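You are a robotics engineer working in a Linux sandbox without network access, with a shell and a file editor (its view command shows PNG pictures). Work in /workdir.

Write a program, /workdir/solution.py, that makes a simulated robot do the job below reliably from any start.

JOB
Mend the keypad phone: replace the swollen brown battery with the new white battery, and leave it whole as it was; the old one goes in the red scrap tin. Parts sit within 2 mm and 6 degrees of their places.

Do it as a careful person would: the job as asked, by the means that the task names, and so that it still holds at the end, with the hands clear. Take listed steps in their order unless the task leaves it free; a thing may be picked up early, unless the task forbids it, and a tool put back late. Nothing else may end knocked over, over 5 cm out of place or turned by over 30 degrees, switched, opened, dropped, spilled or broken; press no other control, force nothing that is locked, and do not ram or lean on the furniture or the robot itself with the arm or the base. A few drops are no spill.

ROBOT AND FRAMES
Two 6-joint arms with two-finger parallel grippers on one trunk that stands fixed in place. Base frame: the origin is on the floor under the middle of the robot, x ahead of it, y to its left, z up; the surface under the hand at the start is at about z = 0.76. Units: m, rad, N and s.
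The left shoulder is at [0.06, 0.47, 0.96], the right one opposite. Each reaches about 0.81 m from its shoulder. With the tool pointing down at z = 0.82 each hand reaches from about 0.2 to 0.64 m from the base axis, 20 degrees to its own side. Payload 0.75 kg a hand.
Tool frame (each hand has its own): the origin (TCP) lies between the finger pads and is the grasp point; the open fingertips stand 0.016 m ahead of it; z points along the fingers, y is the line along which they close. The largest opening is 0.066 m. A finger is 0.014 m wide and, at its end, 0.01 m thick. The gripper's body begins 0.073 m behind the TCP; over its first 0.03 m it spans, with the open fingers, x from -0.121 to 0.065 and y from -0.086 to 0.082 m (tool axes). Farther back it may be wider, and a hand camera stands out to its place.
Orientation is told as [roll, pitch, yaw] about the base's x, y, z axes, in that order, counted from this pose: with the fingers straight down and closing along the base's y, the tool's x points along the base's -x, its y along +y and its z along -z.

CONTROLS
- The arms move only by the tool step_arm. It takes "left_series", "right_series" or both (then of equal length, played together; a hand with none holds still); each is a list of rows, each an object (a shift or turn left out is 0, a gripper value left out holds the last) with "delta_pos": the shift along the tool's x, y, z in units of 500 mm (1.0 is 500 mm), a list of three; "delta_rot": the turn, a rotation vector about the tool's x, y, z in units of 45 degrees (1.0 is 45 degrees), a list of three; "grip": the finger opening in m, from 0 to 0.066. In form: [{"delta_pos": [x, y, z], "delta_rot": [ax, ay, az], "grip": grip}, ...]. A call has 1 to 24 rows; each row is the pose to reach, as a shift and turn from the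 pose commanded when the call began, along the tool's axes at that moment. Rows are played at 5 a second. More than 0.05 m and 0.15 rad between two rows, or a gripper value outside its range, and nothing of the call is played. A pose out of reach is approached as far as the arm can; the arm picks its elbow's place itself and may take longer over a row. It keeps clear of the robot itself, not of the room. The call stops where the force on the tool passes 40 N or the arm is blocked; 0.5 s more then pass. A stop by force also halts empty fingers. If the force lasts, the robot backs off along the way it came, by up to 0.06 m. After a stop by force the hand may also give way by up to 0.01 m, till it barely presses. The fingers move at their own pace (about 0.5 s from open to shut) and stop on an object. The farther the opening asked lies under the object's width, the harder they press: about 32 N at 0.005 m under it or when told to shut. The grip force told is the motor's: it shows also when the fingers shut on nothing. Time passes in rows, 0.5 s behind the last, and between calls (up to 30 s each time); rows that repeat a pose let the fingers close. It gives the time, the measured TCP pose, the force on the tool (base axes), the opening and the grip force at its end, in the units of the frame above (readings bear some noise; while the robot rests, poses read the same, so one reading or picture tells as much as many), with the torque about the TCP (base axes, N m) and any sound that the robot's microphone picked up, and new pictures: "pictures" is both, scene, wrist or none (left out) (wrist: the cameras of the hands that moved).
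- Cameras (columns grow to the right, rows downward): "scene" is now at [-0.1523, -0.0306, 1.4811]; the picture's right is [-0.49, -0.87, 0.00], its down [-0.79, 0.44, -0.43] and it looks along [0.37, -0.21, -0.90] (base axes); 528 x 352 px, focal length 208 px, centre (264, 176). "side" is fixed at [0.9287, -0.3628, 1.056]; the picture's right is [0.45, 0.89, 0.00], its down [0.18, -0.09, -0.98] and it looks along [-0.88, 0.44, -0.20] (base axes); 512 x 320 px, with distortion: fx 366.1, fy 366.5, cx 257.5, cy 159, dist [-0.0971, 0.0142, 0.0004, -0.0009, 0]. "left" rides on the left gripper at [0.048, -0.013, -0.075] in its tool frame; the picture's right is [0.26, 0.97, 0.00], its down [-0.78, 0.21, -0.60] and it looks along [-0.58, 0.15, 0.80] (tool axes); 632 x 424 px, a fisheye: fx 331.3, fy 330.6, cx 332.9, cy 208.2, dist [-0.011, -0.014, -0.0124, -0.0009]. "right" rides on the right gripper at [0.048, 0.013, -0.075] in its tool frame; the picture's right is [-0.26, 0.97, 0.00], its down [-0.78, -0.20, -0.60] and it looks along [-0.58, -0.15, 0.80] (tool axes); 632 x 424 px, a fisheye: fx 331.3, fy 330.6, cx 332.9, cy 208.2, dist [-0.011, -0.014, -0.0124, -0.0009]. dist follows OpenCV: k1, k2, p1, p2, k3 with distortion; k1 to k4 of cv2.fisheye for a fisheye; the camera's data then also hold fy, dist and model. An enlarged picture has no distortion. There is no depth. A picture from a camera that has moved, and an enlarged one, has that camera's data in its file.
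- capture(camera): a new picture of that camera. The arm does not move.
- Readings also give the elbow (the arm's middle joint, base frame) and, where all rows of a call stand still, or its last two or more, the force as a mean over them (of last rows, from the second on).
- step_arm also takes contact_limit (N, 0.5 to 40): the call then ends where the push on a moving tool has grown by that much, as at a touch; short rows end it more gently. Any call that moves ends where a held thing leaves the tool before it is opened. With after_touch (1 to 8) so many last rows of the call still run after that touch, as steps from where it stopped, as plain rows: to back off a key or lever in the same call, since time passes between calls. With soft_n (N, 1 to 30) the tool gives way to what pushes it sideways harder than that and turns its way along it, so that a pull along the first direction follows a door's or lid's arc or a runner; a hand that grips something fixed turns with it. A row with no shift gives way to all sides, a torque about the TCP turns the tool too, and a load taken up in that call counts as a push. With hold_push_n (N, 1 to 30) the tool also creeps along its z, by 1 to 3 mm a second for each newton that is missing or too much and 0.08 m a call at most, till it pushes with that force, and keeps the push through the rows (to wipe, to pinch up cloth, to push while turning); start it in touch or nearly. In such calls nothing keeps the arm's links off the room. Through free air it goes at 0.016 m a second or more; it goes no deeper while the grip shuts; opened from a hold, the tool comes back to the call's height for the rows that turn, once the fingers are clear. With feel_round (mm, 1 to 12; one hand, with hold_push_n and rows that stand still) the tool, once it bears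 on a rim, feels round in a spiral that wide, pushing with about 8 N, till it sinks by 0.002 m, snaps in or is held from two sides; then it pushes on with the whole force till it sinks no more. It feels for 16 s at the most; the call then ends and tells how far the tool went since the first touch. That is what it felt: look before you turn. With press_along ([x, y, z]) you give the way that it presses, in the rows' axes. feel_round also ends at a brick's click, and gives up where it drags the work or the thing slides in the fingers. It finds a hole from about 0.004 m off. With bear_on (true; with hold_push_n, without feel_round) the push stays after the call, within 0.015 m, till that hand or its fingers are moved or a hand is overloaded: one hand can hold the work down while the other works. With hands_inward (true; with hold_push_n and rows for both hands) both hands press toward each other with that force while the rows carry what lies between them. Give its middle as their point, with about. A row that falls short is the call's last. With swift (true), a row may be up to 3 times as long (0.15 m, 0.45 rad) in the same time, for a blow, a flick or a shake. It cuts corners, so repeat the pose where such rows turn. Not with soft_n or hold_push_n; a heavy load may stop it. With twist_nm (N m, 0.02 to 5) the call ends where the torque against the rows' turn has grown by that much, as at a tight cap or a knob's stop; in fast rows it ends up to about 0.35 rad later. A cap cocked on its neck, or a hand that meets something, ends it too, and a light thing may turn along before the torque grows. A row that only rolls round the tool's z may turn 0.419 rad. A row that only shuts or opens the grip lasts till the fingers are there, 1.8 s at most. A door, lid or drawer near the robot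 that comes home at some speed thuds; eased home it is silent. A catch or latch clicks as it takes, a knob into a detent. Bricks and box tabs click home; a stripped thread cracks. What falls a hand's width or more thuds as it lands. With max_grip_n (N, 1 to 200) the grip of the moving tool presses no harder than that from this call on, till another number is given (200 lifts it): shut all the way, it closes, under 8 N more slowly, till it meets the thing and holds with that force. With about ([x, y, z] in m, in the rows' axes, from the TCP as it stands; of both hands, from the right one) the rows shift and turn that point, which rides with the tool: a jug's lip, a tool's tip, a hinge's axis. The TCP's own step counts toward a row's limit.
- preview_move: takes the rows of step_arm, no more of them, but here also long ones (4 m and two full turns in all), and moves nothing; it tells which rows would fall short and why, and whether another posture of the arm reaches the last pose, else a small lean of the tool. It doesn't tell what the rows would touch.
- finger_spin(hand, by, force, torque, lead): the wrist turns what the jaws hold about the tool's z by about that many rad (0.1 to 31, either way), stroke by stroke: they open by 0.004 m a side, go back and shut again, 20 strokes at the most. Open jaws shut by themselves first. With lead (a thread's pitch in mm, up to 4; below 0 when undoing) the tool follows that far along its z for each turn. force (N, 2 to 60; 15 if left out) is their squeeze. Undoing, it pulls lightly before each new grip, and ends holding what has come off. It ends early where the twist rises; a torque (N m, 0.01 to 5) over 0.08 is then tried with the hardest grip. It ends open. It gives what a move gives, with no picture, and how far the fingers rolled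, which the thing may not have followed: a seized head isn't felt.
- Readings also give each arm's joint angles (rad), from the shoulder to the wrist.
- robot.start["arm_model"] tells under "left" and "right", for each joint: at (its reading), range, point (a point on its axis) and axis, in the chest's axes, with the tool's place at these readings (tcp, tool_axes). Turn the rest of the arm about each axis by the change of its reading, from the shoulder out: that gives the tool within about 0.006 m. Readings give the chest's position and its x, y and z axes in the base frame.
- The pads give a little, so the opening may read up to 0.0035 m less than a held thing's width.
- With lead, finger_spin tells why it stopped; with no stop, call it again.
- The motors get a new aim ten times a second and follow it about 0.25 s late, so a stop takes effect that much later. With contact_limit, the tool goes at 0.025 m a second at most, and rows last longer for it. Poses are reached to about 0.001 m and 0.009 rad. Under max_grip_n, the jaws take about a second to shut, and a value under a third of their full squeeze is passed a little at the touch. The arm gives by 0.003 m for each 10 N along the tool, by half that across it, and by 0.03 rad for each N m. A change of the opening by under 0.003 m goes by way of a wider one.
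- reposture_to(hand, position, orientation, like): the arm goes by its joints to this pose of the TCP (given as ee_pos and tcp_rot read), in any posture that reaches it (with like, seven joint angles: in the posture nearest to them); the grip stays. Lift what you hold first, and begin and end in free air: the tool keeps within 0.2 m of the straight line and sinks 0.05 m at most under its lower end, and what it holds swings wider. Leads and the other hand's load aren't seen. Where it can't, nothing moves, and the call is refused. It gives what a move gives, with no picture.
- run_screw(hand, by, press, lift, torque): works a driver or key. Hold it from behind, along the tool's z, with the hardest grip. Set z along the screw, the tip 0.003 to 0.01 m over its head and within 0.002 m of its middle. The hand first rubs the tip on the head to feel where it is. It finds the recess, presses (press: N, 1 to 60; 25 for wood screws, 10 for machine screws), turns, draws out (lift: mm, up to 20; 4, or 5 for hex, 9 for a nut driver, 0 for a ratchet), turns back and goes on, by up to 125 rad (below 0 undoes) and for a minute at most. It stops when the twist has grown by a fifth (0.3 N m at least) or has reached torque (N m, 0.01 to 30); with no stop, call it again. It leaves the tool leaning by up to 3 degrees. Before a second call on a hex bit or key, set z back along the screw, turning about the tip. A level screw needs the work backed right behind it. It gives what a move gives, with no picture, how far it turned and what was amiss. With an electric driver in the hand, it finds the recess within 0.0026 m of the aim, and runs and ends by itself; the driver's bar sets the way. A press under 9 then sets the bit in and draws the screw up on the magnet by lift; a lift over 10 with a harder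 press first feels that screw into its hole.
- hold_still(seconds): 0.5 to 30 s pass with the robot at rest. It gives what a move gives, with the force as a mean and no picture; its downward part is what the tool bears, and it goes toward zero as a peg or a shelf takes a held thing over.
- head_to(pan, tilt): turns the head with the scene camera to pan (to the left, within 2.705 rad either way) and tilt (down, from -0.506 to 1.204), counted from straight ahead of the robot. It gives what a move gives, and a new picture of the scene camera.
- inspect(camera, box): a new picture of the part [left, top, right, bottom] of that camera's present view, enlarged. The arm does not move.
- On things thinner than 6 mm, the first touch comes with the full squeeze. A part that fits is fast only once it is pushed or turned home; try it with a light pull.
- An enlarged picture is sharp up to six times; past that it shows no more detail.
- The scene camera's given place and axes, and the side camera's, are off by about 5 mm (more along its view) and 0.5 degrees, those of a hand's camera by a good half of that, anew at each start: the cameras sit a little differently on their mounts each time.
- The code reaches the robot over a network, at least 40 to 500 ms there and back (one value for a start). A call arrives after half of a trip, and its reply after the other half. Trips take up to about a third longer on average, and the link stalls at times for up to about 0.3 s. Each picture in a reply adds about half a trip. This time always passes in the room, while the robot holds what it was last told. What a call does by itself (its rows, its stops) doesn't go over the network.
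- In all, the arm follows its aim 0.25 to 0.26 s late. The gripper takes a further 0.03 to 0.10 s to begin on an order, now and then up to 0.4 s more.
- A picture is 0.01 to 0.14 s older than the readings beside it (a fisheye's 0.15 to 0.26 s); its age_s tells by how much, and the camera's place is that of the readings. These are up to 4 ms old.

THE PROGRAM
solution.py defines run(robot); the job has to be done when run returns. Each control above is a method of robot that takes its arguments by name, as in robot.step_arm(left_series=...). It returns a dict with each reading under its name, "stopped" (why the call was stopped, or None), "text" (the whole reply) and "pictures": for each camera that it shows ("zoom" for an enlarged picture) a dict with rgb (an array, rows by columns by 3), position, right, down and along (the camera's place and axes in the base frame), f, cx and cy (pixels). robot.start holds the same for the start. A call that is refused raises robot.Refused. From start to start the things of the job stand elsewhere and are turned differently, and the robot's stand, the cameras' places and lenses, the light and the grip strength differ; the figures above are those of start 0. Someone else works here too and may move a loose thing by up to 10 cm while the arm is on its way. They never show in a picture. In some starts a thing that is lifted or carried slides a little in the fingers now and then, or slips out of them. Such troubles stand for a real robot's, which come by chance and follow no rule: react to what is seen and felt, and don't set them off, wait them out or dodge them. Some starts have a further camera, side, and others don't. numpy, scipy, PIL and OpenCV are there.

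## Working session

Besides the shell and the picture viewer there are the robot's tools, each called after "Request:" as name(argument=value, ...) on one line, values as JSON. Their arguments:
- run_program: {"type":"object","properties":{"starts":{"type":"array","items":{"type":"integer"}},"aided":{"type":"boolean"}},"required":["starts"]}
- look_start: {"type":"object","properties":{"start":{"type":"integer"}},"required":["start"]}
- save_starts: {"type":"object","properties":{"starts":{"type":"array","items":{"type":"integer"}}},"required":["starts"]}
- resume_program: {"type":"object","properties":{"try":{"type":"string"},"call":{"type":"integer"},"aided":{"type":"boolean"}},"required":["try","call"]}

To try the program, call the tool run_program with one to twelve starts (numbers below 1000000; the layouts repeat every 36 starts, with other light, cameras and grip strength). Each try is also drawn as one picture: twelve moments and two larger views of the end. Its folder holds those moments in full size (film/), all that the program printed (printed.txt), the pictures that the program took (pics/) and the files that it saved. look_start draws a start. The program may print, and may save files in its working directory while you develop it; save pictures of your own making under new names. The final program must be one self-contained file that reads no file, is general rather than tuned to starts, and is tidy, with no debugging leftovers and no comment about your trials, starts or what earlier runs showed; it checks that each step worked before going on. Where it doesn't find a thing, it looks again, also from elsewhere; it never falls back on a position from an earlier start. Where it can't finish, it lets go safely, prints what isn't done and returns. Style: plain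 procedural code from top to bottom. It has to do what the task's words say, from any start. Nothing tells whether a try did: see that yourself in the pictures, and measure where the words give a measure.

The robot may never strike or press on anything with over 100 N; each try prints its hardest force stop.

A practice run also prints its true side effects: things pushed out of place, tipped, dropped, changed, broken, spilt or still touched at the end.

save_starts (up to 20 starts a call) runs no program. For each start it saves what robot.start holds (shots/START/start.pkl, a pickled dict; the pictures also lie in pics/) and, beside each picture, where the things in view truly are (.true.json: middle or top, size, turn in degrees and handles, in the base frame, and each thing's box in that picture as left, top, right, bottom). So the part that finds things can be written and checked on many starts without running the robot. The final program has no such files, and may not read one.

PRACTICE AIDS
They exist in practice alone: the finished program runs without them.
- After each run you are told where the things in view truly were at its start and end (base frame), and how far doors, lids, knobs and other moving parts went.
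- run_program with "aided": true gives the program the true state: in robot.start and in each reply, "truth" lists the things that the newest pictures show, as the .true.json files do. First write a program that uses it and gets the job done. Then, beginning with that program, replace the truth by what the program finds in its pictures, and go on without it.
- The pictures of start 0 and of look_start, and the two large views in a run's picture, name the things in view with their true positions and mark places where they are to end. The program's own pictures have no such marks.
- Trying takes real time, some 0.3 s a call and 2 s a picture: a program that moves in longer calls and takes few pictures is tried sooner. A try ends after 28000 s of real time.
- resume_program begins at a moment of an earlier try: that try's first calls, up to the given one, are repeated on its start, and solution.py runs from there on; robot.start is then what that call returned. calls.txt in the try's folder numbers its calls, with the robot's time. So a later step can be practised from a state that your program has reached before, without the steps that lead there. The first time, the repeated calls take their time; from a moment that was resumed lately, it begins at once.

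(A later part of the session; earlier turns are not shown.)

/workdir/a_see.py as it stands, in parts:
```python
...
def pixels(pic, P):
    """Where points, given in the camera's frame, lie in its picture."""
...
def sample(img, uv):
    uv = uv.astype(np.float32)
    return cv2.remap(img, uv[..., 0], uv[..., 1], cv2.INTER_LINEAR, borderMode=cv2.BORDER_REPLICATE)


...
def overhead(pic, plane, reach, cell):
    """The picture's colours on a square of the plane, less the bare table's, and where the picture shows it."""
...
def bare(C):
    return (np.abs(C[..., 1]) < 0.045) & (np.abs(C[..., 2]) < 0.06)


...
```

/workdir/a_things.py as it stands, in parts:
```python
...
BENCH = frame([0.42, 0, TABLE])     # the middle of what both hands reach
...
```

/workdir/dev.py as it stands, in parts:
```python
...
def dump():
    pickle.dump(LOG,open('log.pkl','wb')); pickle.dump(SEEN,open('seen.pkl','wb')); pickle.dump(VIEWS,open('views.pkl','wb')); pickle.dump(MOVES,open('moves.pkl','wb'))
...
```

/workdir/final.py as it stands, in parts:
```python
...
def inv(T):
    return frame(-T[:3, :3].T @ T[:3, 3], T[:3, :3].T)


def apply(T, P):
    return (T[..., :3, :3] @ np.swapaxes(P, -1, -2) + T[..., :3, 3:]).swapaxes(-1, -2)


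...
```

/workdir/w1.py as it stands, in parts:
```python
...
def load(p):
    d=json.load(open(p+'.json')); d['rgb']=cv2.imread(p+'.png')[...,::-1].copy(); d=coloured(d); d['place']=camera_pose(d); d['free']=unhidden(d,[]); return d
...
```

```bash
cd /workdir && cat a_see.py
```

```text
# ---------------------------------------------------------------- pictures

def pixels(pic, P):
    """Where points, given in the camera's frame, lie in its picture."""
    x, y, z = P[..., 0], P[..., 1], P[..., 2]
    if pic.get('model') == 'fisheye':
        r = np.hypot(x, y) + 1e-12
        t = np.arctan2(r, z)
        g = t * np.polyval([*pic['dist'][::-1], 1], t * t) / r
    else:
        g = 1 / np.maximum(z, 1e-4)
    return np.stack([pic['cx'] + pic['f'] * x * g, pic['cy'] + pic.get('fy', pic['f']) * y * g], -1)


def sample(img, uv):
    uv = uv.astype(np.float32)
    return cv2.remap(img, uv[..., 0], uv[..., 1], cv2.INTER_LINEAR, borderMode=cv2.BORDER_REPLICATE)


def coloured(pic):
    r, g, b = cv2.split(cv2.GaussianBlur(pic['rgb'].astype(np.float32), (0, 0), 0.8) + 12)
    light = r + g + b
    return dict(pic, colours=np.dstack([light / np.median(light), (g - r) / (g + r), (g - b) / (g + b)]))


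def zoom(robot, camera, lens, P):
    """An enlarged picture that holds the points P, given in the camera's frame."""
    uv = pixels(lens, P)
    size = lens['rgb'].shape[1::-1]
    lo = np.clip(uv.min(0), 0, np.subtract(size, 40))
    hi = np.clip(uv.max(0), lo + 40, size)
    return coloured(robot.inspect(camera=camera, box=[int(v) for v in (*lo, *hi)])['pictures']['zoom'])


def unhidden(pic, bodies):
    """A mask of what these convex bodies, given in the camera's frame, leave free."""
    free = np.ones(pic['rgb'].shape[:2], np.float32)
    for P in bodies:
        cv2.fillConvexPoly(free, cv2.convexHull(np.clip(pixels(pic, P), -2e4, 2e4).astype(np.int32)), 0)
    free[:3], free[-3:], free[:, :3], free[:, -3:] = 0, 0, 0, 0
    return free


def without(pic, thing, T, margin):
    """The picture with a thing at T masked out."""
    return dict(pic, free=pic['free'] * unhidden(pic, [apply(inv(pic['place']) @ T, corners(thing, margin))]))


def hand_picture(robot, hand, P):
    """The hand camera's picture of the points P, with the fingers masked out."""
    place = hand['pose'] @ hand['eye']
    pic = zoom(robot, hand['name'], robot.start['pictures'][hand['name']], apply(inv(place), P))
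    y = hand['opening'] / 2
    finger = np.array([[side * x, y + out, z] for side in (-1, 1) for x, z, outs in
                       ((0.0062, 0.001, (-0.001, 0.003)), (0.02, -0.045, (-0.001, 0.025))) for out in outs])
    fingers = [apply(inv(hand['eye']), TIP_IN_VIEW + finger * [1, side, 1]) for side in (-1, 1)]
    return dict(pic, place=place, free=unhidden(pic, fingers))


def scene_picture(robot, T, length, width):
    """The scene camera's picture of the table around T."""
    lens = robot.head_to(pan=0, tilt=0.95)['pictures']['scene']
    part = np.array([[T[0, 3] + x * length, T[1, 3] + y * width, TABLE] for x in (-0.5, 0.5) for y in (-0.5, 0.5)])
    pic = zoom(robot, 'scene', lens, apply(inv(camera_pose(lens)), part))
    return dict(pic, place=camera_pose(pic), free=unhidden(pic, []))


# ---------------------------------------------------------------- matching a thing's looks

def overhead(pic, plane, reach, cell):
    """The picture's colours on a square of the plane, less the bare table's, and where the picture shows it."""
    s = np.arange(-round(reach / cell), round(reach / cell) + 1) * cell
    x, y = np.meshgrid(s, s)
    uv = pixels(pic, apply(inv(pic['place']) @ plane, np.dstack([x, y, 0 * x])))
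    blur = 0.4 * np.linalg.norm(np.diff(uv[len(s) // 2, len(s) // 2:][:2], axis=0))
    C = sample(cv2.GaussianBlur(pic['colours'], (0, 0), np.clip(blur, 0.3, 8)), uv)
    C[..., 0] = np.log(C[..., 0])
    shown = sample(pic['free'], uv) > 0.99
    # The table is what shows brown or, under a colour cast, the brownest third of all that is not red.
    rest = C[shown & (C[..., 1] > -0.22)]
    if len(rest):
        C -= np.median(rest[rest[:, 1] <= max(-0.045, np.percentile(rest[:, 1], 33))], 0)
    return C * shown[..., None], shown


def bare(C):
    return (np.abs(C[..., 1]) < 0.045) & (np.abs(C[..., 2]) < 0.06)


def hues(C):
    red, green = C[..., 1] < -0.11, C[..., 1] > 0.2
    return np.select([red, green & (C[..., 2] < -0.08 - 0.1 * C[..., 1]), green & (C[..., 2] > 0.07), green],
                     [REDDISH, BLUISH, GREENISH, TEALISH], DULL)


def evened(colours):
    """Scales colours so that faint differences count beside strong ones."""
    return (np.arcsinh(np.multiply(colours, [1, 20, 15])) * [3, 1, 1]).astype(np.float32)


def drawing(thing, slant, cell):
    """The thing on the bare table, with the sides that show at this slant, and the drawing's first corner."""
    P = corners(thing, 0.007)
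    P = P[:, :2] - P[:, 2:] * slant
    x, y = np.meshgrid(*(np.arange(lo, hi, cell) for lo, hi in zip(P.min(0), P.max(0))))
    img = np.zeros(x.shape + (3,), np.float32)
    for x0, x1, y0, y1, top, bottom, colour in thing['looks']:
        for depth in np.linspace(bottom, top, (bottom - top + 7) // 4):
            u, v = x * 1000 - depth * slant[0], y * 1000 - depth * slant[1]
            inside = np.array([np.minimum(u - x0, x1 - u), np.minimum(v - y0, y1 - v)]) / cell / 1000
            shaded = np.subtract(colour, [0.45 if depth > top else 0, 0, 0])
            img += np.clip(inside + 0.5, 0, 1).prod(0)[..., None] * (evened(shaded) - img)
    return img - img.mean((0, 1)), P.min(0)


def likeness(img, squared, shown, D):
    """How well the drawing D matches the shown part of an image at each place, from about -1 to 1."""
    match = cv2.matchTemplate(img, D, cv2.TM_CCORR)
    sums, squares, area = (cv2.boxFilter(v, -1, D.shape[1::-1], anchor=(0, 0), normalize=False)
                           [:match.shape[0], :match.shape[1]] for v in (img, squared, shown + 1e-3))
    drawn = np.dstack([cv2.matchTemplate(shown, v, cv2.TM_CCORR) for v in (*cv2.split(D), (D * D).sum(2))])
    spread = squares + drawn[..., 3] - ((sums ** 2).sum(2) + (drawn[..., :3] ** 2).sum(2)) / area
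    return 2.1 * (match - (sums * drawn[..., :3]).sum(2) / area) / (spread + 0.1 * (D * D).sum())


def search(pic, thing, guess, reach, yaws, cell):
    """The score and pose of the best match of the thing's drawing, near the guess and in its plane."""
    C, shown = overhead(pic, guess, reach + np.linalg.norm(corners(thing, 0.015), axis=1).max(), cell)
    C = evened(C) * cv2.blur(np.isin(hues(C), thing['hues']).astype(np.float32), (3, 3))[..., None]
    layers = [C, (C * C).sum(2), shown.astype(np.float32)]
    n, best = len(C) // 2, (-1, guess)
    for yaw in yaws:
        plane = guess @ level(yaw)
        eye = (inv(plane) @ pic['place'])[:3, 3]
        D, corner = drawing(thing, np.clip(eye[:2] / eye[2], -1.5, 1.5), cell)
        turned = cv2.getRotationMatrix2D((n, n), np.degrees(yaw), 1)
        score = likeness(*(cv2.warpAffine(layer, turned, C.shape[:2]) for layer in layers), D)
        x, y = np.meshgrid(*((np.arange(m) - n) * cell - c for m, c in zip(score.shape[::-1], corner)))
        k = np.argmax(np.where(np.hypot(x, y) <= reach, score, -1))
        if score.flat[k] > best[0]:
            best = (score.flat[k], plane @ frame([x.flat[k], y.flat[k], 0]))
    return best


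def has_mark(pic, thing, T):
    """Whether the thing's tint shows at T. It tells the batteries apart, and the phone from its loose parts."""
    if 'mark' not in thing:
        return True
    x, tint, least = thing['mark']
    return np.median(overhead(pic, T @ frame([x, 0, 0]), 0.1, 0.002)[0][45:56, 45:56] @ tint) > least


def spy(pic, thing, guess, reach):
    """The score and pose of the thing's best match near the guess, turned any way. It passes over a like thing."""
    for _ in range(2):
        T = search(pic, thing, guess, reach, np.radians(np.arange(0, 360, 15)), 0.003)[1]
        halves = [search(pic, thing, T, 0.008, half + np.radians(np.arange(-9, 10, 3)), 0.001) for half in (0, np.pi)]
        for score, found in sorted(halves, key=lambda match: -match[0]):
            if has_mark(pic, thing, found):
                log('   spy', model_name(thing), reach, float(score), mm(found)[[0, 1, 5]])  #D
                return score * thing.get('weight', 1) * pic.get('weight', 1), found
        log('   spy', model_name(thing), reach, 'passes over', float(score), mm(found)[[0, 1, 5]])  #D
        pic = without(pic, thing, T, 0.004)
    return 0, guess


# ---------------------------------------------------------------- fitting a thing's edges

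def across(pic, T, E):
    """The edge points in the picture, with the ways along and across their edges."""
    uv = pixels(pic, apply(T, E[:, :3]))
    t = pixels(pic, apply(T, E[:, :3] + 1e-4 * E[:, 3:6])) - uv
    t /= np.linalg.norm(t, axis=1, keepdims=True) + 1e-12
    return uv, t, t[:, ::-1] * [1, -1]


def edge_steps(pic, T, E, reach):
    """For each edge point: the best fitting colour step within reach across it, that way, and the step's strength."""
    uv, t, n = across(pic, T, E)
    s = np.arange(-reach - 1, reach + 1.01, 0.5)
    line = uv[:, None] + s[None, :, None] * n[:, None]
    profile = sum(sample(pic['colours'], line + a * t[:, None]) for a in (-3, -1.5, 0, 1.5, 3)) / 5
    g = ((profile[:, 4:] - profile[:, :-4]) * E[:, None, 6:]).sum(2)
    s = s[2:-2]
    k = np.clip(np.argmax(g * np.exp(-0.5 * (s / reach) ** 2), 1), 1, len(s) - 2)
    a, b, c = (g[np.arange(len(k)), k + i] for i in (-1, 0, 1))
    d = s[k] + 0.5 * np.clip(0.5 * (a - c) / np.minimum(a - 2 * b + c, -1e-6), -1, 1)
    return uv + d[:, None] * n, n, b


def best_shifts(pic, edges, guess, reach, depth=0):
    """The three distinct shifts of the guess, in its own axes, that lay its edges best on the picture's."""
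    T = inv(pic['place']) @ guess
    E = edges(inv(T)[:3, 3])
    steps = [np.arange(-round(r / 0.0006), round(r / 0.0006) + 1) * 0.0006 for r in (reach, reach, depth)]
    shifts = np.stack(np.meshgrid(*steps), -1).reshape(-1, 3)
    n = 3 * across(pic, T, E)[2]
    uv = pixels(pic, apply(T, E[None, :, :3] + shifts[:, None]))
    step = ((sample(pic['colours'], uv + n) - sample(pic['colours'], uv - n)) * E[:, 6:]).sum(2)
    score, best = (np.clip(step, -0.25, 0.25) * sample(pic['free'], uv)).sum(1), []
    for _ in range(3):
        best.append(shifts[score.argmax()])
        score[np.linalg.norm(shifts - best[-1], axis=1) < 0.002] = -np.inf
    return best


def fit(pic, edges, guess, doubt, shift=(0, 0, 0), reaches=(10, 6, 4, 3, 2)):
    """A pose refined by the edges and held near the guess by the doubt (m, rad), and the share of edges that agree."""
    start, sigma = inv(pic['place']) @ guess, np.repeat(doubt, 3)
    x = np.r_[shift, 0, 0, 0] / sigma

    def posed(x):
        return start @ frame(x[:3] * sigma[:3], turn(x[3:] * sigma[3:]))

    def misses(x):
        return ((pixels(pic, apply(posed(x), E[:, :3])) - found) * n).sum(1)

    for reach in reaches:
        E = edges(inv(posed(x))[:3, 3])
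        E = E[sample(pic['free'], pixels(pic, apply(posed(x), E[None, :, :3])))[0] > 0.99]
        if len(E) < 12:
            return guess, 0
        found, n, strength = edge_steps(pic, posed(x), E, reach)
        sure = np.clip(strength / 0.06, 0, 1)
        for _ in range(4):
            r = misses(x)
            J = np.stack([(misses(x + 1e-3 * e) - r) / 1e-3 for e in np.eye(6)], 1)
            w = sure ** 2 / ((reach / 4) ** 2 + r ** 2) / 4
            x = x - np.linalg.solve(J.T @ (J * w[:, None]) + np.eye(6), J.T @ (w * r) + x)
    agrees, lengthwise = (np.abs(misses(x)) < 1) & (sure > 0.4), np.abs(E[:, 3]) > 0.7
    each_way = [agrees[way].mean() + 0.2 for way in (lengthwise, ~lengthwise) if way.sum() > 7]
    return pic['place'] @ posed(x), min([agrees.sum() / max(len(E), 60)] + each_way)


def track(pic, edges, guess, doubt):
    """The pose and share of edges that are known to within some mm."""
    best = (guess, 0)
    for shift in best_shifts(pic, edges, guess, 0.0045):
        found = fit(pic, edges, guess, doubt, shift)
        if found[1] > best[1] + 0.03:
            best = found
        if best[1] >= 0.93:
            break
    seen(pic, edges, guess, *best)  #D
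    return best


def identify(pic, thing, guess, reach, halves=(0,)):
    """Likewise for a thing that is only roughly known and may lie aslant. It fits from starts around its matches."""
    best, rng = (guess, 0), np.random.default_rng(0)
    matches = [search(pic, thing, guess, reach, half + np.radians(np.arange(-15, 16, 3)), 0.001) for half in halves]
    starts = [T for score, T in sorted(matches, key=lambda match: -match[0]) if score > 0.25]
    for k in range(16 * len(starts)):
        start, scatter = best[0] if k % 4 == 3 else starts[k % 4 % len(starts)], float(k > 1)
        start = start @ frame(rng.normal(0, 0.002 * scatter, 3), turn(rng.normal(0, 0.12 * scatter, 3) * [1, 1, 0.1]))
        found = fit(pic, thing['edges'], start, (0.01, 0.1), reaches=(30, 20, 12, 8, 5, 3, 2)[k // 4 % 3:])
        if found[1] > best[1] + 0.03:
            best = found
        if best[1] >= 0.93:
            break
    seen(pic, thing['edges'], guess, *best)  #D
    return best


def second_guess(pic, thing, best, guess, reach, halves=(0,)):
    """Where the best fit so far is bad, seeks the thing around a guess, and takes what fits clearly better."""
    found = identify(pic, thing, guess, reach, halves) if best[1] < 0.82 else best
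    return found if 1 - found[1] < 0.45 * (1 - best[1]) else best


def follow(pic, thing, guess, doubt, reach):
    return second_guess(pic, thing, track(pic, thing['edges'], guess, doubt), guess, reach)


def slants(pic, thing, T):
    """The planes in which a part that shows at T may lie instead: on the tin's rim, or leaning any way."""
    ray = pic['place'][:3, 3] - T[:3, 3]
    low, high = (frame(T[:3, 3] + ray * (on_table(thing, T)[2, 3] + up - T[2, 3]) / ray[2]) for up in (0.011, 0.028))
    return [high] + [low @ frame(R=turn(0.5 * axis)) for axis in level(YAWS[::2])[:, :3, 0]]


def make_out(pic, thing, guess):
    """The pose and share of a thing at first sight. A part may lie otherwise than guessed, or be the other battery."""
    if thing['name'] in ('phone', 'tin'):
        return identify(pic, thing, guess, 0.035)
    T = spy(pic, thing, guess, 0.04)[1]
    best = identify(pic, thing, T, 0.012, (0, np.pi))
    if best[1] < 0.82:
        matches = [spy(pic, thing, plane, 0.02) for plane in slants(pic, thing, T)]
        for _, T in sorted(matches, key=lambda match: -match[0])[:2]:
            best = second_guess(pic, thing, best, T, 0.008, (0, np.pi))
    T, share = best
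    return turned_like(T, guess) if thing is COVER else T, share * has_mark(pic, thing, T)
```

```bash
cd /workdir && cat a_arm.py; cat w1.py w8.py w10.py; ls runs | tail -20
```

```text
"""Mends the keypad phone: takes its cover off, swaps the battery and puts the cover back.

The scene camera finds things roughly, by matching drawings of them. The arms are soft and misread their own pose,
so a hand comes to a thing in stages, and after each its camera finds the thing anew by its edges.
Each piece of work starts from a fresh look at the bench. That checks the last one, and makes up for slips and for
things that have been moved. Poses are 4 x 4 matrices in the base frame; units are m, rad and N.
"""
import cv2
import numpy as np

TABLE = 0.76
WIDE = 0.066    # the fingers' widest opening
SLACK = 0.01    # how much wider than a thing they are as they come down around it
HOVER = 0.045   # the height from which a hand takes its first look at a thing
CLEAR = 0.0115  # the height over its place at which a part is just clear of the phone
UNFIT = 100     # the cost of a plan that will not do
YAWS = np.arange(16) * np.pi / 8

HANDS = {}   # each hand's state
PLACES = {}  # where a hand saw or left each thing last, the tin's place and the phone's home
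HEARD = []   # the sounds of each move
MISSED = []  # a loose part, once for each try at gripping it that has failed
SOUGHT = []  # the name and the supposed pose of each thing that a hand has sought in vain

# The tool's axes with the fingers straight down; where the fingertips touch, and where the hand's camera sees them.
DOWN = np.diag([-1.0, 1.0, -1.0])
TIP = np.array([0, 0, 0.016])
TIP_IN_VIEW = np.array([0.0035, 0, 0.016])

# The arm's turning joints and the link behind each; how stiff each is, how far it lags by friction,
# the least turn that takes up that lag, and its sag for each m of the tool's lever.
TURNING = [0, 1, 3, 4, 5, 6]
LINKS = np.array([[0, 0, 0], [0.0596, 0, 0.3], [0, 0, 0.3], [0, 0, 0], [0, 0, 0], [0, 0, 0.1997]])
STIFFNESS = np.array([160.0, 200.0, 300.0, 100.0, 100.0, 16.0])
DEAD_BAND = np.array([0.003, 0.02, 0.0065, 0.0035, 0.0036, 0.004])
LEAST_TURN = np.array([0.0015, 0.002, 0.003, 0.004, 0.004, 0.006])
SAG = np.array([0, 0.047, 0, 0.06, 0.04, 0])


class Setback(Exception):
    """A piece of work has gone wrong, and has to begin anew."""


# ---------------------------------------------------------------- poses

def turn(v):
    return cv2.Rodrigues(np.asarray(v, float))[0]


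def turn_of(R):
    v = np.array([R[2, 1] - R[1, 2], R[0, 2] - R[2, 0], R[1, 0] - R[0, 1]]) / 2
    s, c = np.linalg.norm(v), (np.trace(R) - 1) / 2
    return v * np.arctan2(s, c) / s if s > 1e-7 else cv2.Rodrigues(R)[0].ravel()


def frame(p=(0, 0, 0), R=np.eye(3)):
    T = np.eye(4)
    T[:3, :3], T[:3, 3] = R, p
    return T


def level(yaw, p=(0, 0, 0)):
    """A level pose, or one for each of many yaws."""
    T, c, s = np.zeros(np.shape(yaw) + (4, 4)) + np.eye(4), np.cos(yaw), np.sin(yaw)
    T[..., 0, 0], T[..., 0, 1], T[..., 1, 0], T[..., 1, 1], T[..., :3, 3] = c, -s, s, c, p
    return T


def heading(T):
    return np.arctan2(T[..., 1, 0], T[..., 0, 0])


def swing(A, B):
    """The shortest turn about the upright from one pose to another."""
    return (heading(B) - heading(A) + np.pi) % (2 * np.pi) - np.pi


def turned_like(T, other):
    """T, turned half round if it points away from the other pose."""
    return T @ level(np.pi) if abs(swing(other, T)) > np.pi / 2 else T


def raised(T, height):
    return frame([0, 0, height]) @ T


def inv(T):
    return frame(-T[:3, :3].T @ T[:3, 3], T[:3, :3].T)


def apply(T, P):
    return (T[..., :3, :3] @ np.swapaxes(P, -1, -2) + T[..., :3, 3:]).swapaxes(-1, -2)


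def gap(A, B):
    """The shift and the turn from one pose to another."""
    return np.r_[B[:3, 3] - A[:3, 3], turn_of(B[:3, :3] @ A[:3, :3].T)]


def near(A, B, distance, angle=np.inf):
    e = gap(A, B)
    return np.linalg.norm(e[:3]) < distance and np.linalg.norm(e[3:]) < angle


def between(A, B, u):
    e = gap(A, B) * u
    return frame(A[:3, 3] + e[:3], turn(e[3:]) @ A[:3, :3])


def camera_pose(pic):
    u, _, v = np.linalg.svd(np.array([pic['right'], pic['down'], pic['along']]).T)
    return frame(pic['position'], u @ v)


# ---------------------------------------------------------------- the arms

def forward(hand, q):
    """The tool's pose at these joint angles, with each joint's axis and place."""
    R, p, axes, points = np.eye(3), hand['shoulder'], [], []
    for axis, angle, link in zip(hand['axes'], q, LINKS):
        axes.append(R @ axis)
        points.append(p)
        R = R @ turn(axis * angle)
        p = p + R @ link
    return frame(p, R), np.array(axes), np.array(points)


def joints_for(hand, T):
    """The joint angles for a pose, or for each of many."""
    upper, fore, kink = np.linalg.norm(LINKS[1]), LINKS[2, 2], np.arctan2(LINKS[1, 0], LINKS[1, 2])
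    x, y, z = np.moveaxis(T[..., :3, 3] - T[..., :3, :3] @ LINKS[5] - hand['shoulder'], -1, 0)
    bend = np.arccos(np.clip((x * x + y * y + z * z - upper ** 2 - fore ** 2) / (2 * upper * fore), -1, 0.98))
    way = np.arctan2(y, x)
    dip = np.arctan2(np.hypot(x, y), z) - np.arctan2(fore * np.sin(bend), upper + fore * np.cos(bend))
    a, b, c, d = np.cos(way), np.sin(way), np.cos(dip + bend), np.sin(dip + bend)
    wrist = np.moveaxis([[c * a, c * b, -d], [-b, a, 0 * a], [d * a, d * b, c]], (0, 1), (-2, -1)) @ T[..., :3, :3]
    s = -hand['side']
    return np.stack([s * way, dip - kink, bend + kink, s * np.arctan2(wrist[..., 1, 2], wrist[..., 0, 2]),
                     np.arccos(np.clip(wrist[..., 2, 2], -1, 1)),
                     s * np.arctan2(wrist[..., 2, 1], -wrist[..., 2, 0])], -1)


def leeway(hand, q):
    """How far the joints are from their limits, and the elbow from being stretched."""
    return np.minimum(np.minimum(q - hand['limits'][:, 0], hand['limits'][:, 1] - q).min(-1), q[..., 2] - 0.42)


def aim_for(hand, q, ahead=0):
    """The pose to command so that the soft joints come to these angles under the arm's own weight."""
    T, axes, points = forward(hand, q)
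    return forward(hand, q + hand['bias'] + SAG * np.cross(axes, T[:3, 3] - points)[:, 2] + ahead)[0]


def note(reply):
    for name, hand in HANDS.items():
        hand['q'] = np.array(reply[name + '_joint angles'])[TURNING]
        hand['pose'] = forward(hand, hand['q'])[0]
        hand['opening'] = reply[name + '_opening']
    HEARD.append(str(reply.get('heard') or ''))
    return reply


def set_up(robot):
    for record in (PLACES, HEARD, MISSED, SOUGHT):
        record.clear()
    for name, side in (('left', 1), ('right', -1)):
        roll, bend = [0, 0, -side], [0, 1, 0]
        HANDS[name] = dict(
            name=name, side=side, parked=False,
            shoulder=np.add(robot.start['chest position'], [0.06, 0.47 * side, 0]),
            axes=np.array([roll, bend, bend, roll, bend, roll], float),
            limits=np.array(robot.start['arm_model'][name]['range'])[TURNING],
            bias=np.zeros(6),  # what is added to the joints' aims, learnt from their misses
            sighted=0.5,       # how well its camera has seen its fingertips
            offset=np.eye(4),  # from the scene camera's view of the bench to its own camera's
            hold=np.eye(4),    # the tool's planned pose in the frame of the thing at hand
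            failed=[],         # the holds that have failed in this step
            load=None,         # the thing in its fingers
            held=np.eye(4),    # that thing's pose in the tool's frame
            spot=None)         # where that thing can be laid down
    note(robot.start)
    for name, hand in HANDS.items():
        hand['aim'] = hand['pose']
        hand['eye'] = inv(hand['pose']) @ camera_pose(robot.start['pictures'][name])


def play(robot, hand, aims, grip=None, **options):
    """Sends the poses as rows, with more between them where they lie far apart."""
    path, hand['parked'] = [hand['aim']], False
    for T in aims:
        start = path[-1]
        e = gap(start, T)
        n = int(max(np.linalg.norm(e[:3]) / 0.045, np.linalg.norm(e[3:]) / 0.14)) + 1
        path += [between(start, T, (k + 1) / n) for k in range(n)]
    for first in range(1, len(path), 24):
        rows = []
        for T in path[first:first + 24]:
            d = inv(hand['aim']) @ T
            rows.append({'delta_pos': (d[:3, 3] / 0.5).tolist(),
                         'delta_rot': (turn_of(d[:3, :3]) / (np.pi / 4)).tolist()})
            if grip is not None:
                rows[-1]['grip'] = float(grip)
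        reply = note(robot.step_arm(**{hand['name'] + '_series': rows}, **options))
        hand['aim'] = T
        if reply['stopped'] or 'as far as' in reply['text']:
            hand['aim'] = hand['pose']
            raise Setback(f"the {hand['name']} arm stopped short: {reply['stopped'] or 'out of reach'}")


def move(robot, hand, goals, step=0.025, grip=None, learn=False):
    """Moves straight to a goal or through several. Each joint is aimed ahead by its lag, and eased at the end."""
    aims, start, q = [], hand['pose'], hand['q']
    for goal in np.reshape(goals, (-1, 4, 4)):
        first, last = q, joints_for(hand, goal)
        n = int(max(np.linalg.norm(gap(start, goal)[:3]) / step, np.abs(last - first).max() / min(0.12, step * 8))) + 1
        way = np.array([between(start, goal, u) for u in np.linspace(0, 1, n + 1)])
        if not hand['load'] or np.abs(np.diff(joints_for(hand, way), axis=0)).max() > 0.6:
            way[:, :3, :3] = [forward(hand, angles)[0][:3, :3] for angles in np.linspace(first, last, n + 1)]
        for T in way[1:]:
            q, before = joints_for(hand, T), q
            aims.append(aim_for(hand, q, DEAD_BAND * np.clip((q - before) * n / LEAST_TURN, -1, 1)))
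        aims.append(aims[-1])
        start = goal
    play(robot, hand, aims + [aims[-1], aim_for(hand, q)], grip)
    MOVES.append((hand['name'], len(LOG) - 1, learn, first, q, hand['q'], hand['bias']))  #D
    if learn:
        hand['bias'] = hand['bias'] + 0.65 * (np.abs(q - first) > LEAST_TURN) * np.clip(q - hand['q'], -0.02, 0.02)


def set_grip(robot, hand, opening, **options):
    play(robot, hand, [hand['aim']] * 3, opening, **options)


def press(robot, hand, pose, force, rows=4):
    """Leans the aim so far under the pose that the fingertips press down with this force."""
    q = joints_for(hand, pose)
    _, axes, points = forward(hand, q)
    give = -force * np.cross(axes, apply(pose, TIP[None]) - points)[:, 2] / STIFFNESS
    aim = aim_for(hand, q, give + np.clip(give, -DEAD_BAND, DEAD_BAND))
    play(robot, hand, [between(hand['aim'], aim, (k + 1) / rows) for k in range(rows)])
import json,sys
NOOUT=1
exec(''.join(open('/workdir/'+f).read() for f in 'a_arm.py a_things.py a_see.py a_find.py a_plan.py a_do.py dev.py'.split()))
def log(*a): pass
def load(p):
    d=json.load(open(p+'.json')); d['rgb']=cv2.imread(p+'.png')[...,::-1].copy(); d=coloured(d); d['place']=camera_pose(d); d['free']=unhidden(d,[]); return d
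if __name__=='__main__':
    P='runs/058_start329/pics/'
    view=load(P+'116_zoom'); sc,T=spy(view,EMPTY,on_table(EMPTY,BENCH),0.28); print(sc,mm(T))
    for n in ('119','127','135'):
        pic=load(P+n+'_zoom')
        C=pic['colours']; print('median',np.median(C.reshape(-1,3),0), 'brown share',((C[...,1]<-0.045)&(C[...,1]>-0.22)).mean())
        s,F=search(pic,EMPTY,T,0.035,np.radians(np.arange(-15,16,3)),0.001); print(' search',s,mm(inv(T)@F))
        F,sh=identify(pic,EMPTY,T,0.035); print(' ident',sh,mm(inv(T)@F))
        cv2.imwrite('pics/w%s.png'%n,draw(pic,empty_edges,F)[...,::-1])
import sys,glob,os,cv2,json,numpy as np
d=sys.argv[1]; fs=sorted(glob.glob(d+'/pics/*_scene.png'),key=lambda f:int(os.path.basename(f).split('_')[0]))[1:]
out=[]
for f in fs:
    n=int(os.path.basename(f).split('_')[0])+1; p=d+'/pics/%03d_zoom.png'%n
    im=cv2.imread(p)
    if im is None: continue
    im=cv2.resize(im,(420,280),interpolation=cv2.INTER_AREA)[:200,60:400].copy(); cv2.putText(im,str(n),(2,190),0,0.6,(0,255,255),1); out.append(im)
out=out[int(sys.argv[2]):int(sys.argv[3])]
while len(out)%4: out.append(out[0]*0)
cv2.imwrite('pics/m.png',np.vstack([np.hstack(out[k:k+4]) for k in range(0,len(out),4)]))
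from w1 import *
import w1,glob,os
class R: start=pickle.load(open('runs/057_start92/log.pkl','rb'))[0][2]
set_up(R)
new=ways_to_take
src=open('old/a_plan_v11.py').read(); src=src[src.index('def ways_to_take'):src.index('def plan_opening')]
exec(src,w1.__dict__); old=w1.ways_to_take
for d in sorted(glob.glob('runs/05[89]_start*')+glob.glob('runs/0[34][5-9]_start*'))[int(sys.argv[1])::2]:
    st=int(d.split('start')[1])
    if st%36 not in(3,4,6,7,9,11,14,18,26,28,30,31,35): continue
    fs=sorted(glob.glob(d+'/pics/*_scene.json'),key=lambda f:int(os.path.basename(f).split('_')[0]))
    try: n=int(os.path.basename(fs[1]).split('_')[0])+1; view=load(d+'/pics/%03d_zoom'%n)
    except Exception: continue
    PLACES['tin']=spy(view,TIN,on_table(TIN,BENCH),0.28)[1]; phone=spy(view,WHOLE,on_table(WHOLE,BENCH),0.28)[1]
    T=spy(view,NEW,on_table(NEW,BENCH),0.28)[1]; s,rest=spy(view,REST,on_table(REST,T),0.1); row='%2d %s rest %.2f %s'%(st%36,d[5:],s,mm(inv(rest)@T)[[0,1,5]].round())
    for f in(old,new):
        w1.ways_to_take=f; hand,hold,spot,goal=plan_carry(view,NEW,T,(phone@BAY)[None]); row+=' | %s %s %s'%(hand['name'],hd(hold),'spot' if goal is None else 'direct')
    print(row,flush=True)
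059_start347
061_start337
062_start337
063_start337
064_start337
065_start337
066_start337
069_start348
069_start349
069_start350
069_start351
069_start352
069_start353
069_start354
069_start355
069_start356
069_start357
069_start358
069_start359
070_start357
```

```bash
cd /workdir && cut -c1-170 runs/069_start357/out.txt | grep -v "close \|spy\|eye " | head -60; ls runs/069_start357/pics | tr '\n' ' ' | cut -c1-1500; python3 w8.py runs/069_start357 0 8
```

```text
open_phone call 0
      truth black keypad phone [0.463, -0.058, 0.768] -50.0 0
      truth new white battery [0.492, 0.078, 0.763] -125.0 0
      truth teal battery cover [0.451, -0.044, 0.772] -50.0 0
      truth red scrap tin [0.407, -0.167, 0.774] -25.0 0
   plan opening 100 shift 1.19 [440.  -0. -96.]
   seen 0 call 10 WHOLE 0.989 d [-8.01 -8.73 -0.89 -0.88  0.16 -2.59]
   seen 1 call 12 WHOLE 0.982 d [ 1.13 -0.35 -1.04  0.25 -0.74  0.14]
   seen 2 call 14 WHOLE 0.977 d [-0.75  0.53  0.46  0.11  0.04 -0.01]
   seen 3 call 16 WHOLE 0.936 d [-0.27 -0.09  0.28  0.11 -0.04  0.16]
   seen 4 call 19 WHOLE 0.974 d [-0.35 -0.17  0.14  0.03 -0.    0.19]
   lag 0.008 8.156 [-5.1, -5.1, 4.0]
open_phone call 23
      truth black keypad phone [0.428, -0.011, 0.768] -92.0 0
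      truth new white battery [0.492, 0.078, 0.763] -125.0 0
      truth teal battery cover [0.429, 0.008, 0.772] -92.0 0
      truth red scrap tin [0.407, -0.167, 0.774] -25.0 0
   plan opening 0.359 shift 100
   worker left F+0.45 holder [-14.13  34.11 -43.48] spot [350.  -30.  -70.5]
   seen 5 call 31 WHOLE 0.918 d [  2.22 -14.82  -0.74  -2.28  -0.29  -1.96]
   seen 6 call 33 WHOLE 0.941 d [ 0.72  0.87 -0.68  0.28  0.27  0.05]
   seen 7 call 35 WHOLE 0.884 d [ 0.06  0.72  0.26  0.27 -0.01  0.13]
   seen 8 call 38 WHOLE 0.887 d [ -3.84 -15.23   2.02  -2.83   0.16  -1.41]
   seen 9 call 40 WHOLE 0.98 d [ 0.65  0.48 -0.69 -0.05 -0.4  -0.04]
   seen 10 call 42 WHOLE 0.995 d [ 0.08  0.8  -0.51  0.01 -0.1   0.09]
   seen 11 call 44 WHOLE 0.952 d [ 0.35  1.11  0.9   0.19 -0.18  0.11]
   seen 12 call 46 WHOLE 0.743 d [ 0.34 -0.15  0.01  0.08  0.1  -0.2 ]
   seen 13 call 46 WHOLE 0.708 d [ 0.4  -0.13  0.08  0.17  0.07 -0.25]
   call 48 step_arm heard: pop
   seen 14 call 56 COVER 0.959 d [ 0.02  0.11 -1.14 -0.45 -0.25  0.23]
   seen 15 call 56 head_edges 0.246 d [ 0.98  3.13 -1.32  0.48  0.24  0.14]
   lag 0.008 2.217 [0.8, -1.5, -0.6]
   lag 0.014 7.909 [-1.2, 2.3, 3.8]
open_phone call 61
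      truth black keypad phone [0.427, -0.013, 0.768] -92.0 0
      truth new white battery [0.492, 0.078, 0.763] -125.0 0
      truth teal battery cover [0.335, -0.04, 0.764] -70.0 0
      truth swollen brown battery [0.428, 0.007, 0.77] -92.0 0
      truth red scrap tin [0.407, -0.167, 0.774] -25.0 0
scrap_old_battery call 66
      truth black keypad phone [0.427, -0.013, 0.768] -92.0 0
      truth new white battery [0.492, 0.078, 0.763] -125.0 0
      truth teal battery cover [0.335, -0.04, 0.764] -70.0 0
      truth swollen brown battery [0.428, 0.007, 0.77] -92.0 0
      truth red scrap tin [0.407, -0.167, 0.774] -25.0 0
   plan old battery stop 2.294 right n+0.45 [ 290.  -120.   -70.5] direct 1.97 right n+0.30
   seen 16 call 70 LOADED 0.921 d [  0.77 -13.65   0.07  -0.71  -0.01  -2.58]
   seen 17 call 72 LOADED 0.857 d [ 0.72  1.08  0.02  0.16 -0.06  0.01]
   seen 18 call 74 LOADED 0.881 d [-0.06  0.03  0.29  0.05 -0.02  0.06]
   seen 19 call 76 LOADED 0.856 d [-0.15  0.14 -0.34 -0.06  0.02  0.02]
   seen 20 call 79 BATT 1.0 d [ 1.23  0.01 -0.27 -0.   -1.35 -0.34]
   seen 21 call 81 BATT 1.0 d [-0.05 -0.02  0.04  0.14 -0.04  0.01]
   seen 22 call 81 TIN 1.0 d [ 2.9  -1.23 -0.36  0.38  0.14 -1.66]
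   seen 23 call 83 BATT 1.0 d [ 0.02 -0.02 -0.05  0.    0.    0.01]
   seen 24 call 83 TIN 0.912 d [-0.73 -0.26 -0.09  0.04 -0.15 -0.  ]
   lag 0.008 9.829 [-1.1, -1.6, 11.3]
scrap_old_battery call 86
      truth black keypad phone [0.427, -0.013, 0.768] -92.0 0
      truth new white battery [0.492, 0.078, 0.763] -125.0 0
      truth teal battery cover [0.335, -0.04, 0.764] -70.0 0
000_left.json 000_left.png 000_right.json 000_right.png 000_scene.json 000_scene.png 000_side.json 000_side.png 003_zoom.json 003_zoom.png 007_zoom.json 007_zoom.png 008_scene.json 008_scene.png 009_zoom.json 009_zoom.png 012_zoom.json 012_zoom.png 014_zoom.json 014_zoom.png 016_zoom.json 016_zoom.png 019_zoom.json 019_zoom.png 023_zoom.json 023_zoom.png 034_scene.json 034_scene.png 035_zoom.json 035_zoom.png 039_zoom.json 039_zoom.png 042_zoom.json 042_zoom.png 044_zoom.json 044_zoom.png 048_zoom.json 048_zoom.png 051_zoom.json 051_zoom.png 053_zoom.json 053_zoom.png 055_zoom.json 055_zoom.png 058_zoom.json 058_zoom.png 071_zoom.json 071_zoom.png 083_scene.json 083_scene.png 084_zoom.json 084_zoom.png 085_scene.json 085_scene.png 086_zoom.json 086_zoom.png 089_zoom.json 089_zoom.png 091_zoom.json 091_zoom.png 093_zoom.json 093_zoom.png 096_zoom.json 096_zoom.png 099_zoom.json 099_zoom.png 101_zoom.json 101_zoom.png 104_zoom.json 104_zoom.png 112_scene.json 112_scene.png 113_zoom.json 113_zoom.png 114_scene.json 114_scene.png 115_zoom.json 115_zoom.png 118_zoom.json 118_zoom.png 120_zoom.json 120_zoom.png 122_zoom.json 122_zoom.png 124_zoom.json 124_zoom.png 128_zoom.json 128_zoom.png 138_scene.json 138_scene.png 139_zoom.json 139_zoom.png 140_scene.json 140_scene.png 141_zoom.json 141_zoom.png 143_zoom.json 143_zoom.png 147_zoom.json 147_zoom.png 152_zoom.json 152_zoom.png 157_scene.json 157_scene.png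 158_zoom.json 158_zoom.png 159_scene.json 159_scene.png 160_zoom.json 160_
```

View /workdir/pics/m.png

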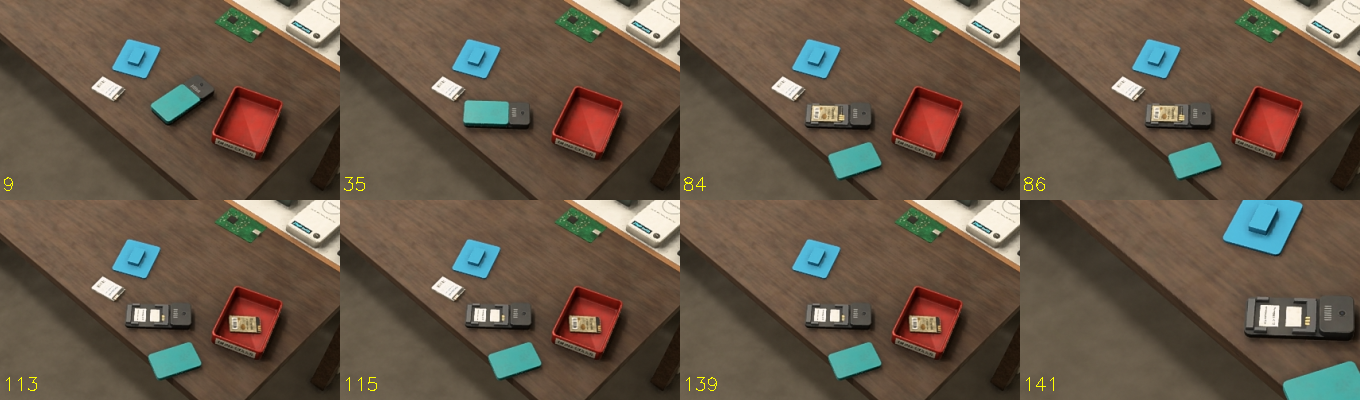

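```bash
cd /workdir && export OMP_NUM_THREADS=1 && cat > w11.py <<'EOF'
from w1 import *
import glob,os
def first_view(d):
    fs=sorted(glob.glob(d+'/pics/*_scene.json'),key=lambda f:int(os.path.basename(f).split('_')[0]))
    n=int(os.path.basename(fs[1]).split('_')[0])+1
    return load(d+'/pics/%03d_zoom'%n)
def all_runs():
    seen_={}
    for d in sorted(glob.glob('runs/*_start*')):
        st=int(d.split('start')[1])
        if int(d[5:8])<30: continue
        fs=glob.glob(d+'/pics/*_scene.json')
        if len(fs)>2: seen_.setdefault(st,d)
    return seen_
if __name__=='__main__':
    R=all_runs(); print(len(R),sorted(R))
    out=[]
    for st in sorted(R,key=lambda s:(s%36,s)):
        try: v=first_view(R[st])
        except Exception as e: print(st,e); continue
        C,shown=overhead(v,BENCH,0.3,0.003)
        s=np.arange(-100,101)*0.003; x,y=np.meshgrid(s,s)
        uv=pixels(v,apply(inv(v['place'])@BENCH,np.dstack([x,y,0*x])))
        rgb=sample(v['rgb'],uv)*shown[...,None]
        out.append((st,C,shown,rgb))
    pickle.dump(out,open('charts.pkl','wb'))
EOF
python3 w11.py; ls runs | wc -l; df -h . | tail -1
```

```text
71 [50, 65, 69, 72, 73, 74, 75, 76, 77, 78, 79, 80, 81, 82, 83, 84, 85, 86, 87, 88, 89, 90, 91, 92, 93, 94, 95, 96, 97, 98, 99, 200, 201, 202, 203, 324, 325, 326, 327, 328, 329, 330, 331, 332, 333, 334, 335, 336, 337, 338, 339, 340, 341, 342, 343, 344, 345, 346, 347, 348, 349, 350, 351, 352, 353, 354, 355, 356, 357, 358, 359]
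212
/dev/vda        252G   12G   70G  14% /
```

```bash
cd /workdir && export OMP_NUM_THREADS=1 && cat > w12.py <<'EOF'
from w1 import *
out=pickle.load(open('charts.pkl','rb'))
sel=[o for o in out if 324<=o[0]<=359]
ims=[]
for st,C,shown,rgb in sel:
    im=np.clip(rgb*1.5,0,255).astype(np.uint8)[...,::-1].copy()
    b=(shown&bare(C))
    t=im.copy(); t[b]=(0.6*t[b]+0.4*np.array([0,255,0])).astype(np.uint8)
    f=lambda a: np.ascontiguousarray(a.transpose(1,0,2)[::-1,::-1][15:175])
    a=f(im); cv2.putText(a,'%d/%d'%(st,st%36),(2,14),0,0.5,(0,255,255),1)
    ims.append(np.hstack([a,f(t)]))
for k in range(2):
    part=ims[18*k:18*k+18]
    cv2.imwrite('pics/m%d.png'%k,np.vstack([np.hstack(part[j:j+3]) for j in range(0,18,3)]))
EOF
python3 w12.py
```

```text
(no output)
```

View /workdir/pics/m0.png

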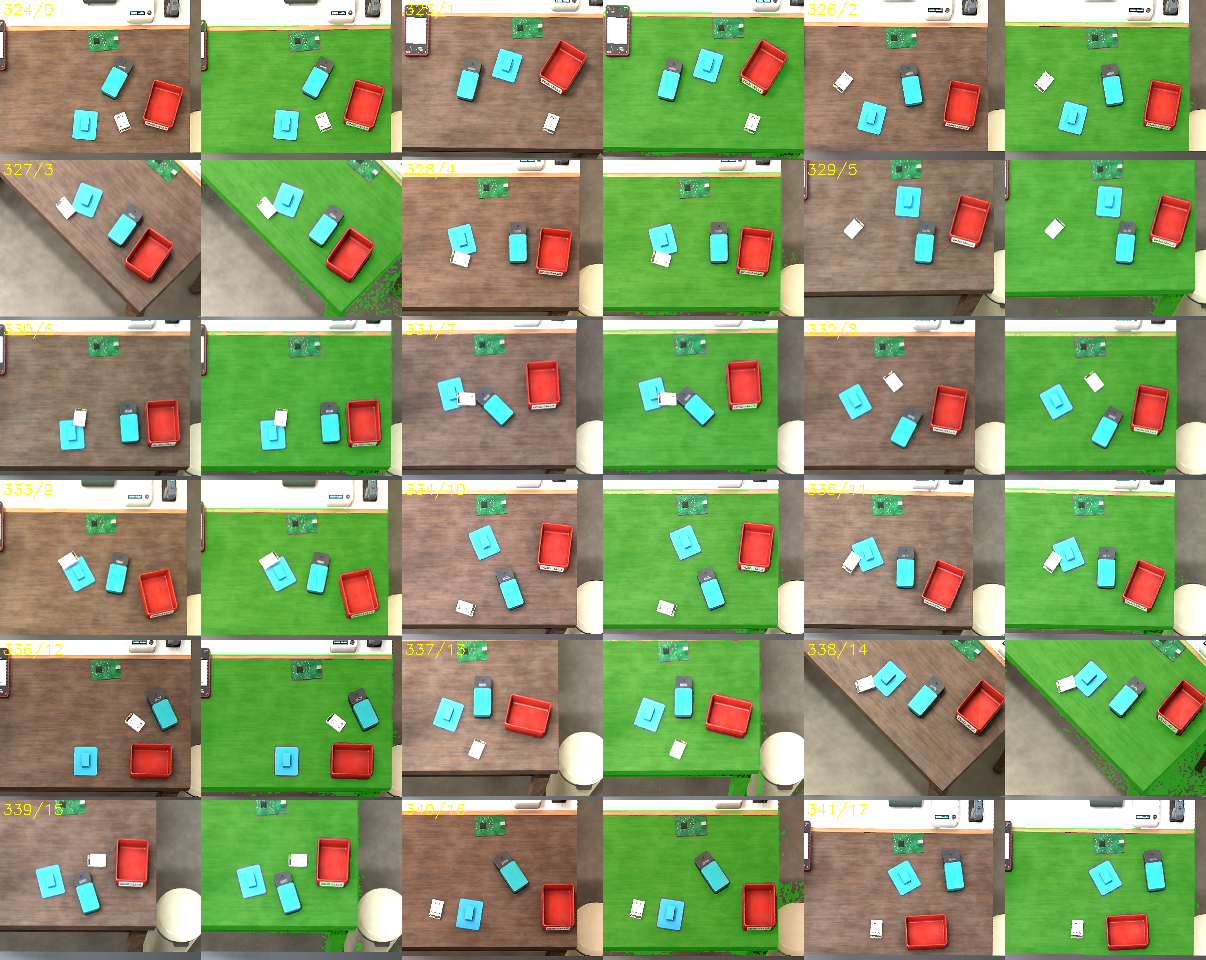

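View /workdir/pics/m1.png

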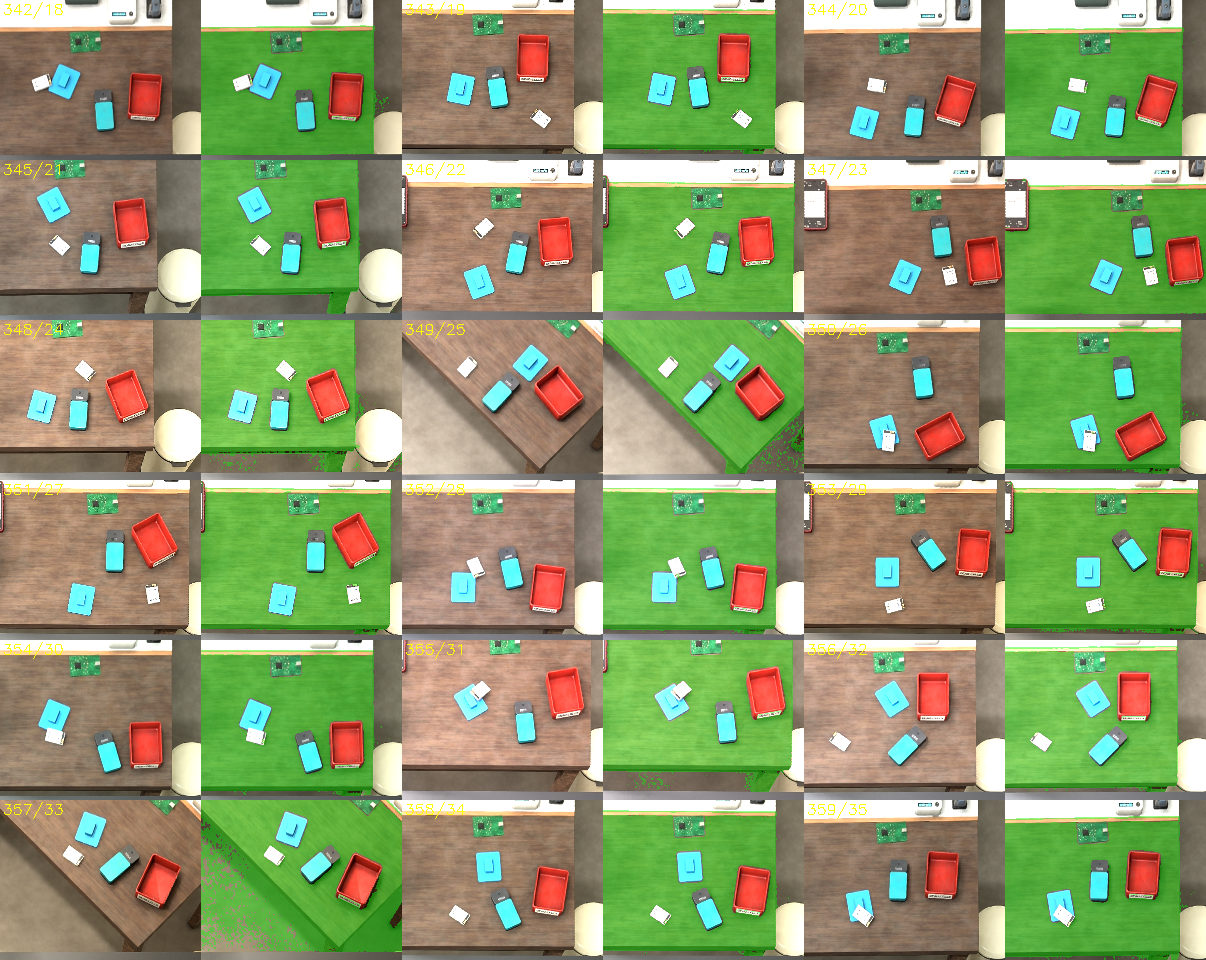

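```bash
cd /workdir && export OMP_NUM_THREADS=1 && cat > w13.py <<'EOF'
from w1 import *
out=pickle.load(open('charts.pkl','rb'))
sel=[o for o in out if o[0]%36 in(3,14,25,33,13,21,31,24)]
ims=[]
for st,C,shown,rgb in sel:
    im=np.clip(rgb*1.5,0,255).astype(np.uint8)[...,::-1].copy()
    f=lambda a: np.ascontiguousarray(a.transpose(1,0,2)[::-1,::-1][15:175])
    a=f(im); cv2.putText(a,'%d/%d'%(st,st%36),(2,14),0,0.5,(0,255,255),1)
    row=[a]
    for k,sc in ((0,0.8),(1,0.1),(2,0.1)):
        g=cv2.GaussianBlur(C[...,k],(0,0),1)
        row.append(f(cv2.applyColorMap(np.clip(128+g/sc*127,0,255).astype(np.uint8),cv2.COLORMAP_JET)))
    ims.append(np.hstack(row))
print([o[0] for o in sel])
while len(ims)%2: ims.append(ims[0]*0)
cv2.imwrite('pics/m.png',np.vstack([np.hstack(ims[j:j+2]) for j in range(0,len(ims),2)]))
EOF
python3 w13.py
```

```text
[75, 327, 85, 337, 50, 86, 338, 93, 201, 345, 96, 348, 97, 349, 355, 69, 357]
```

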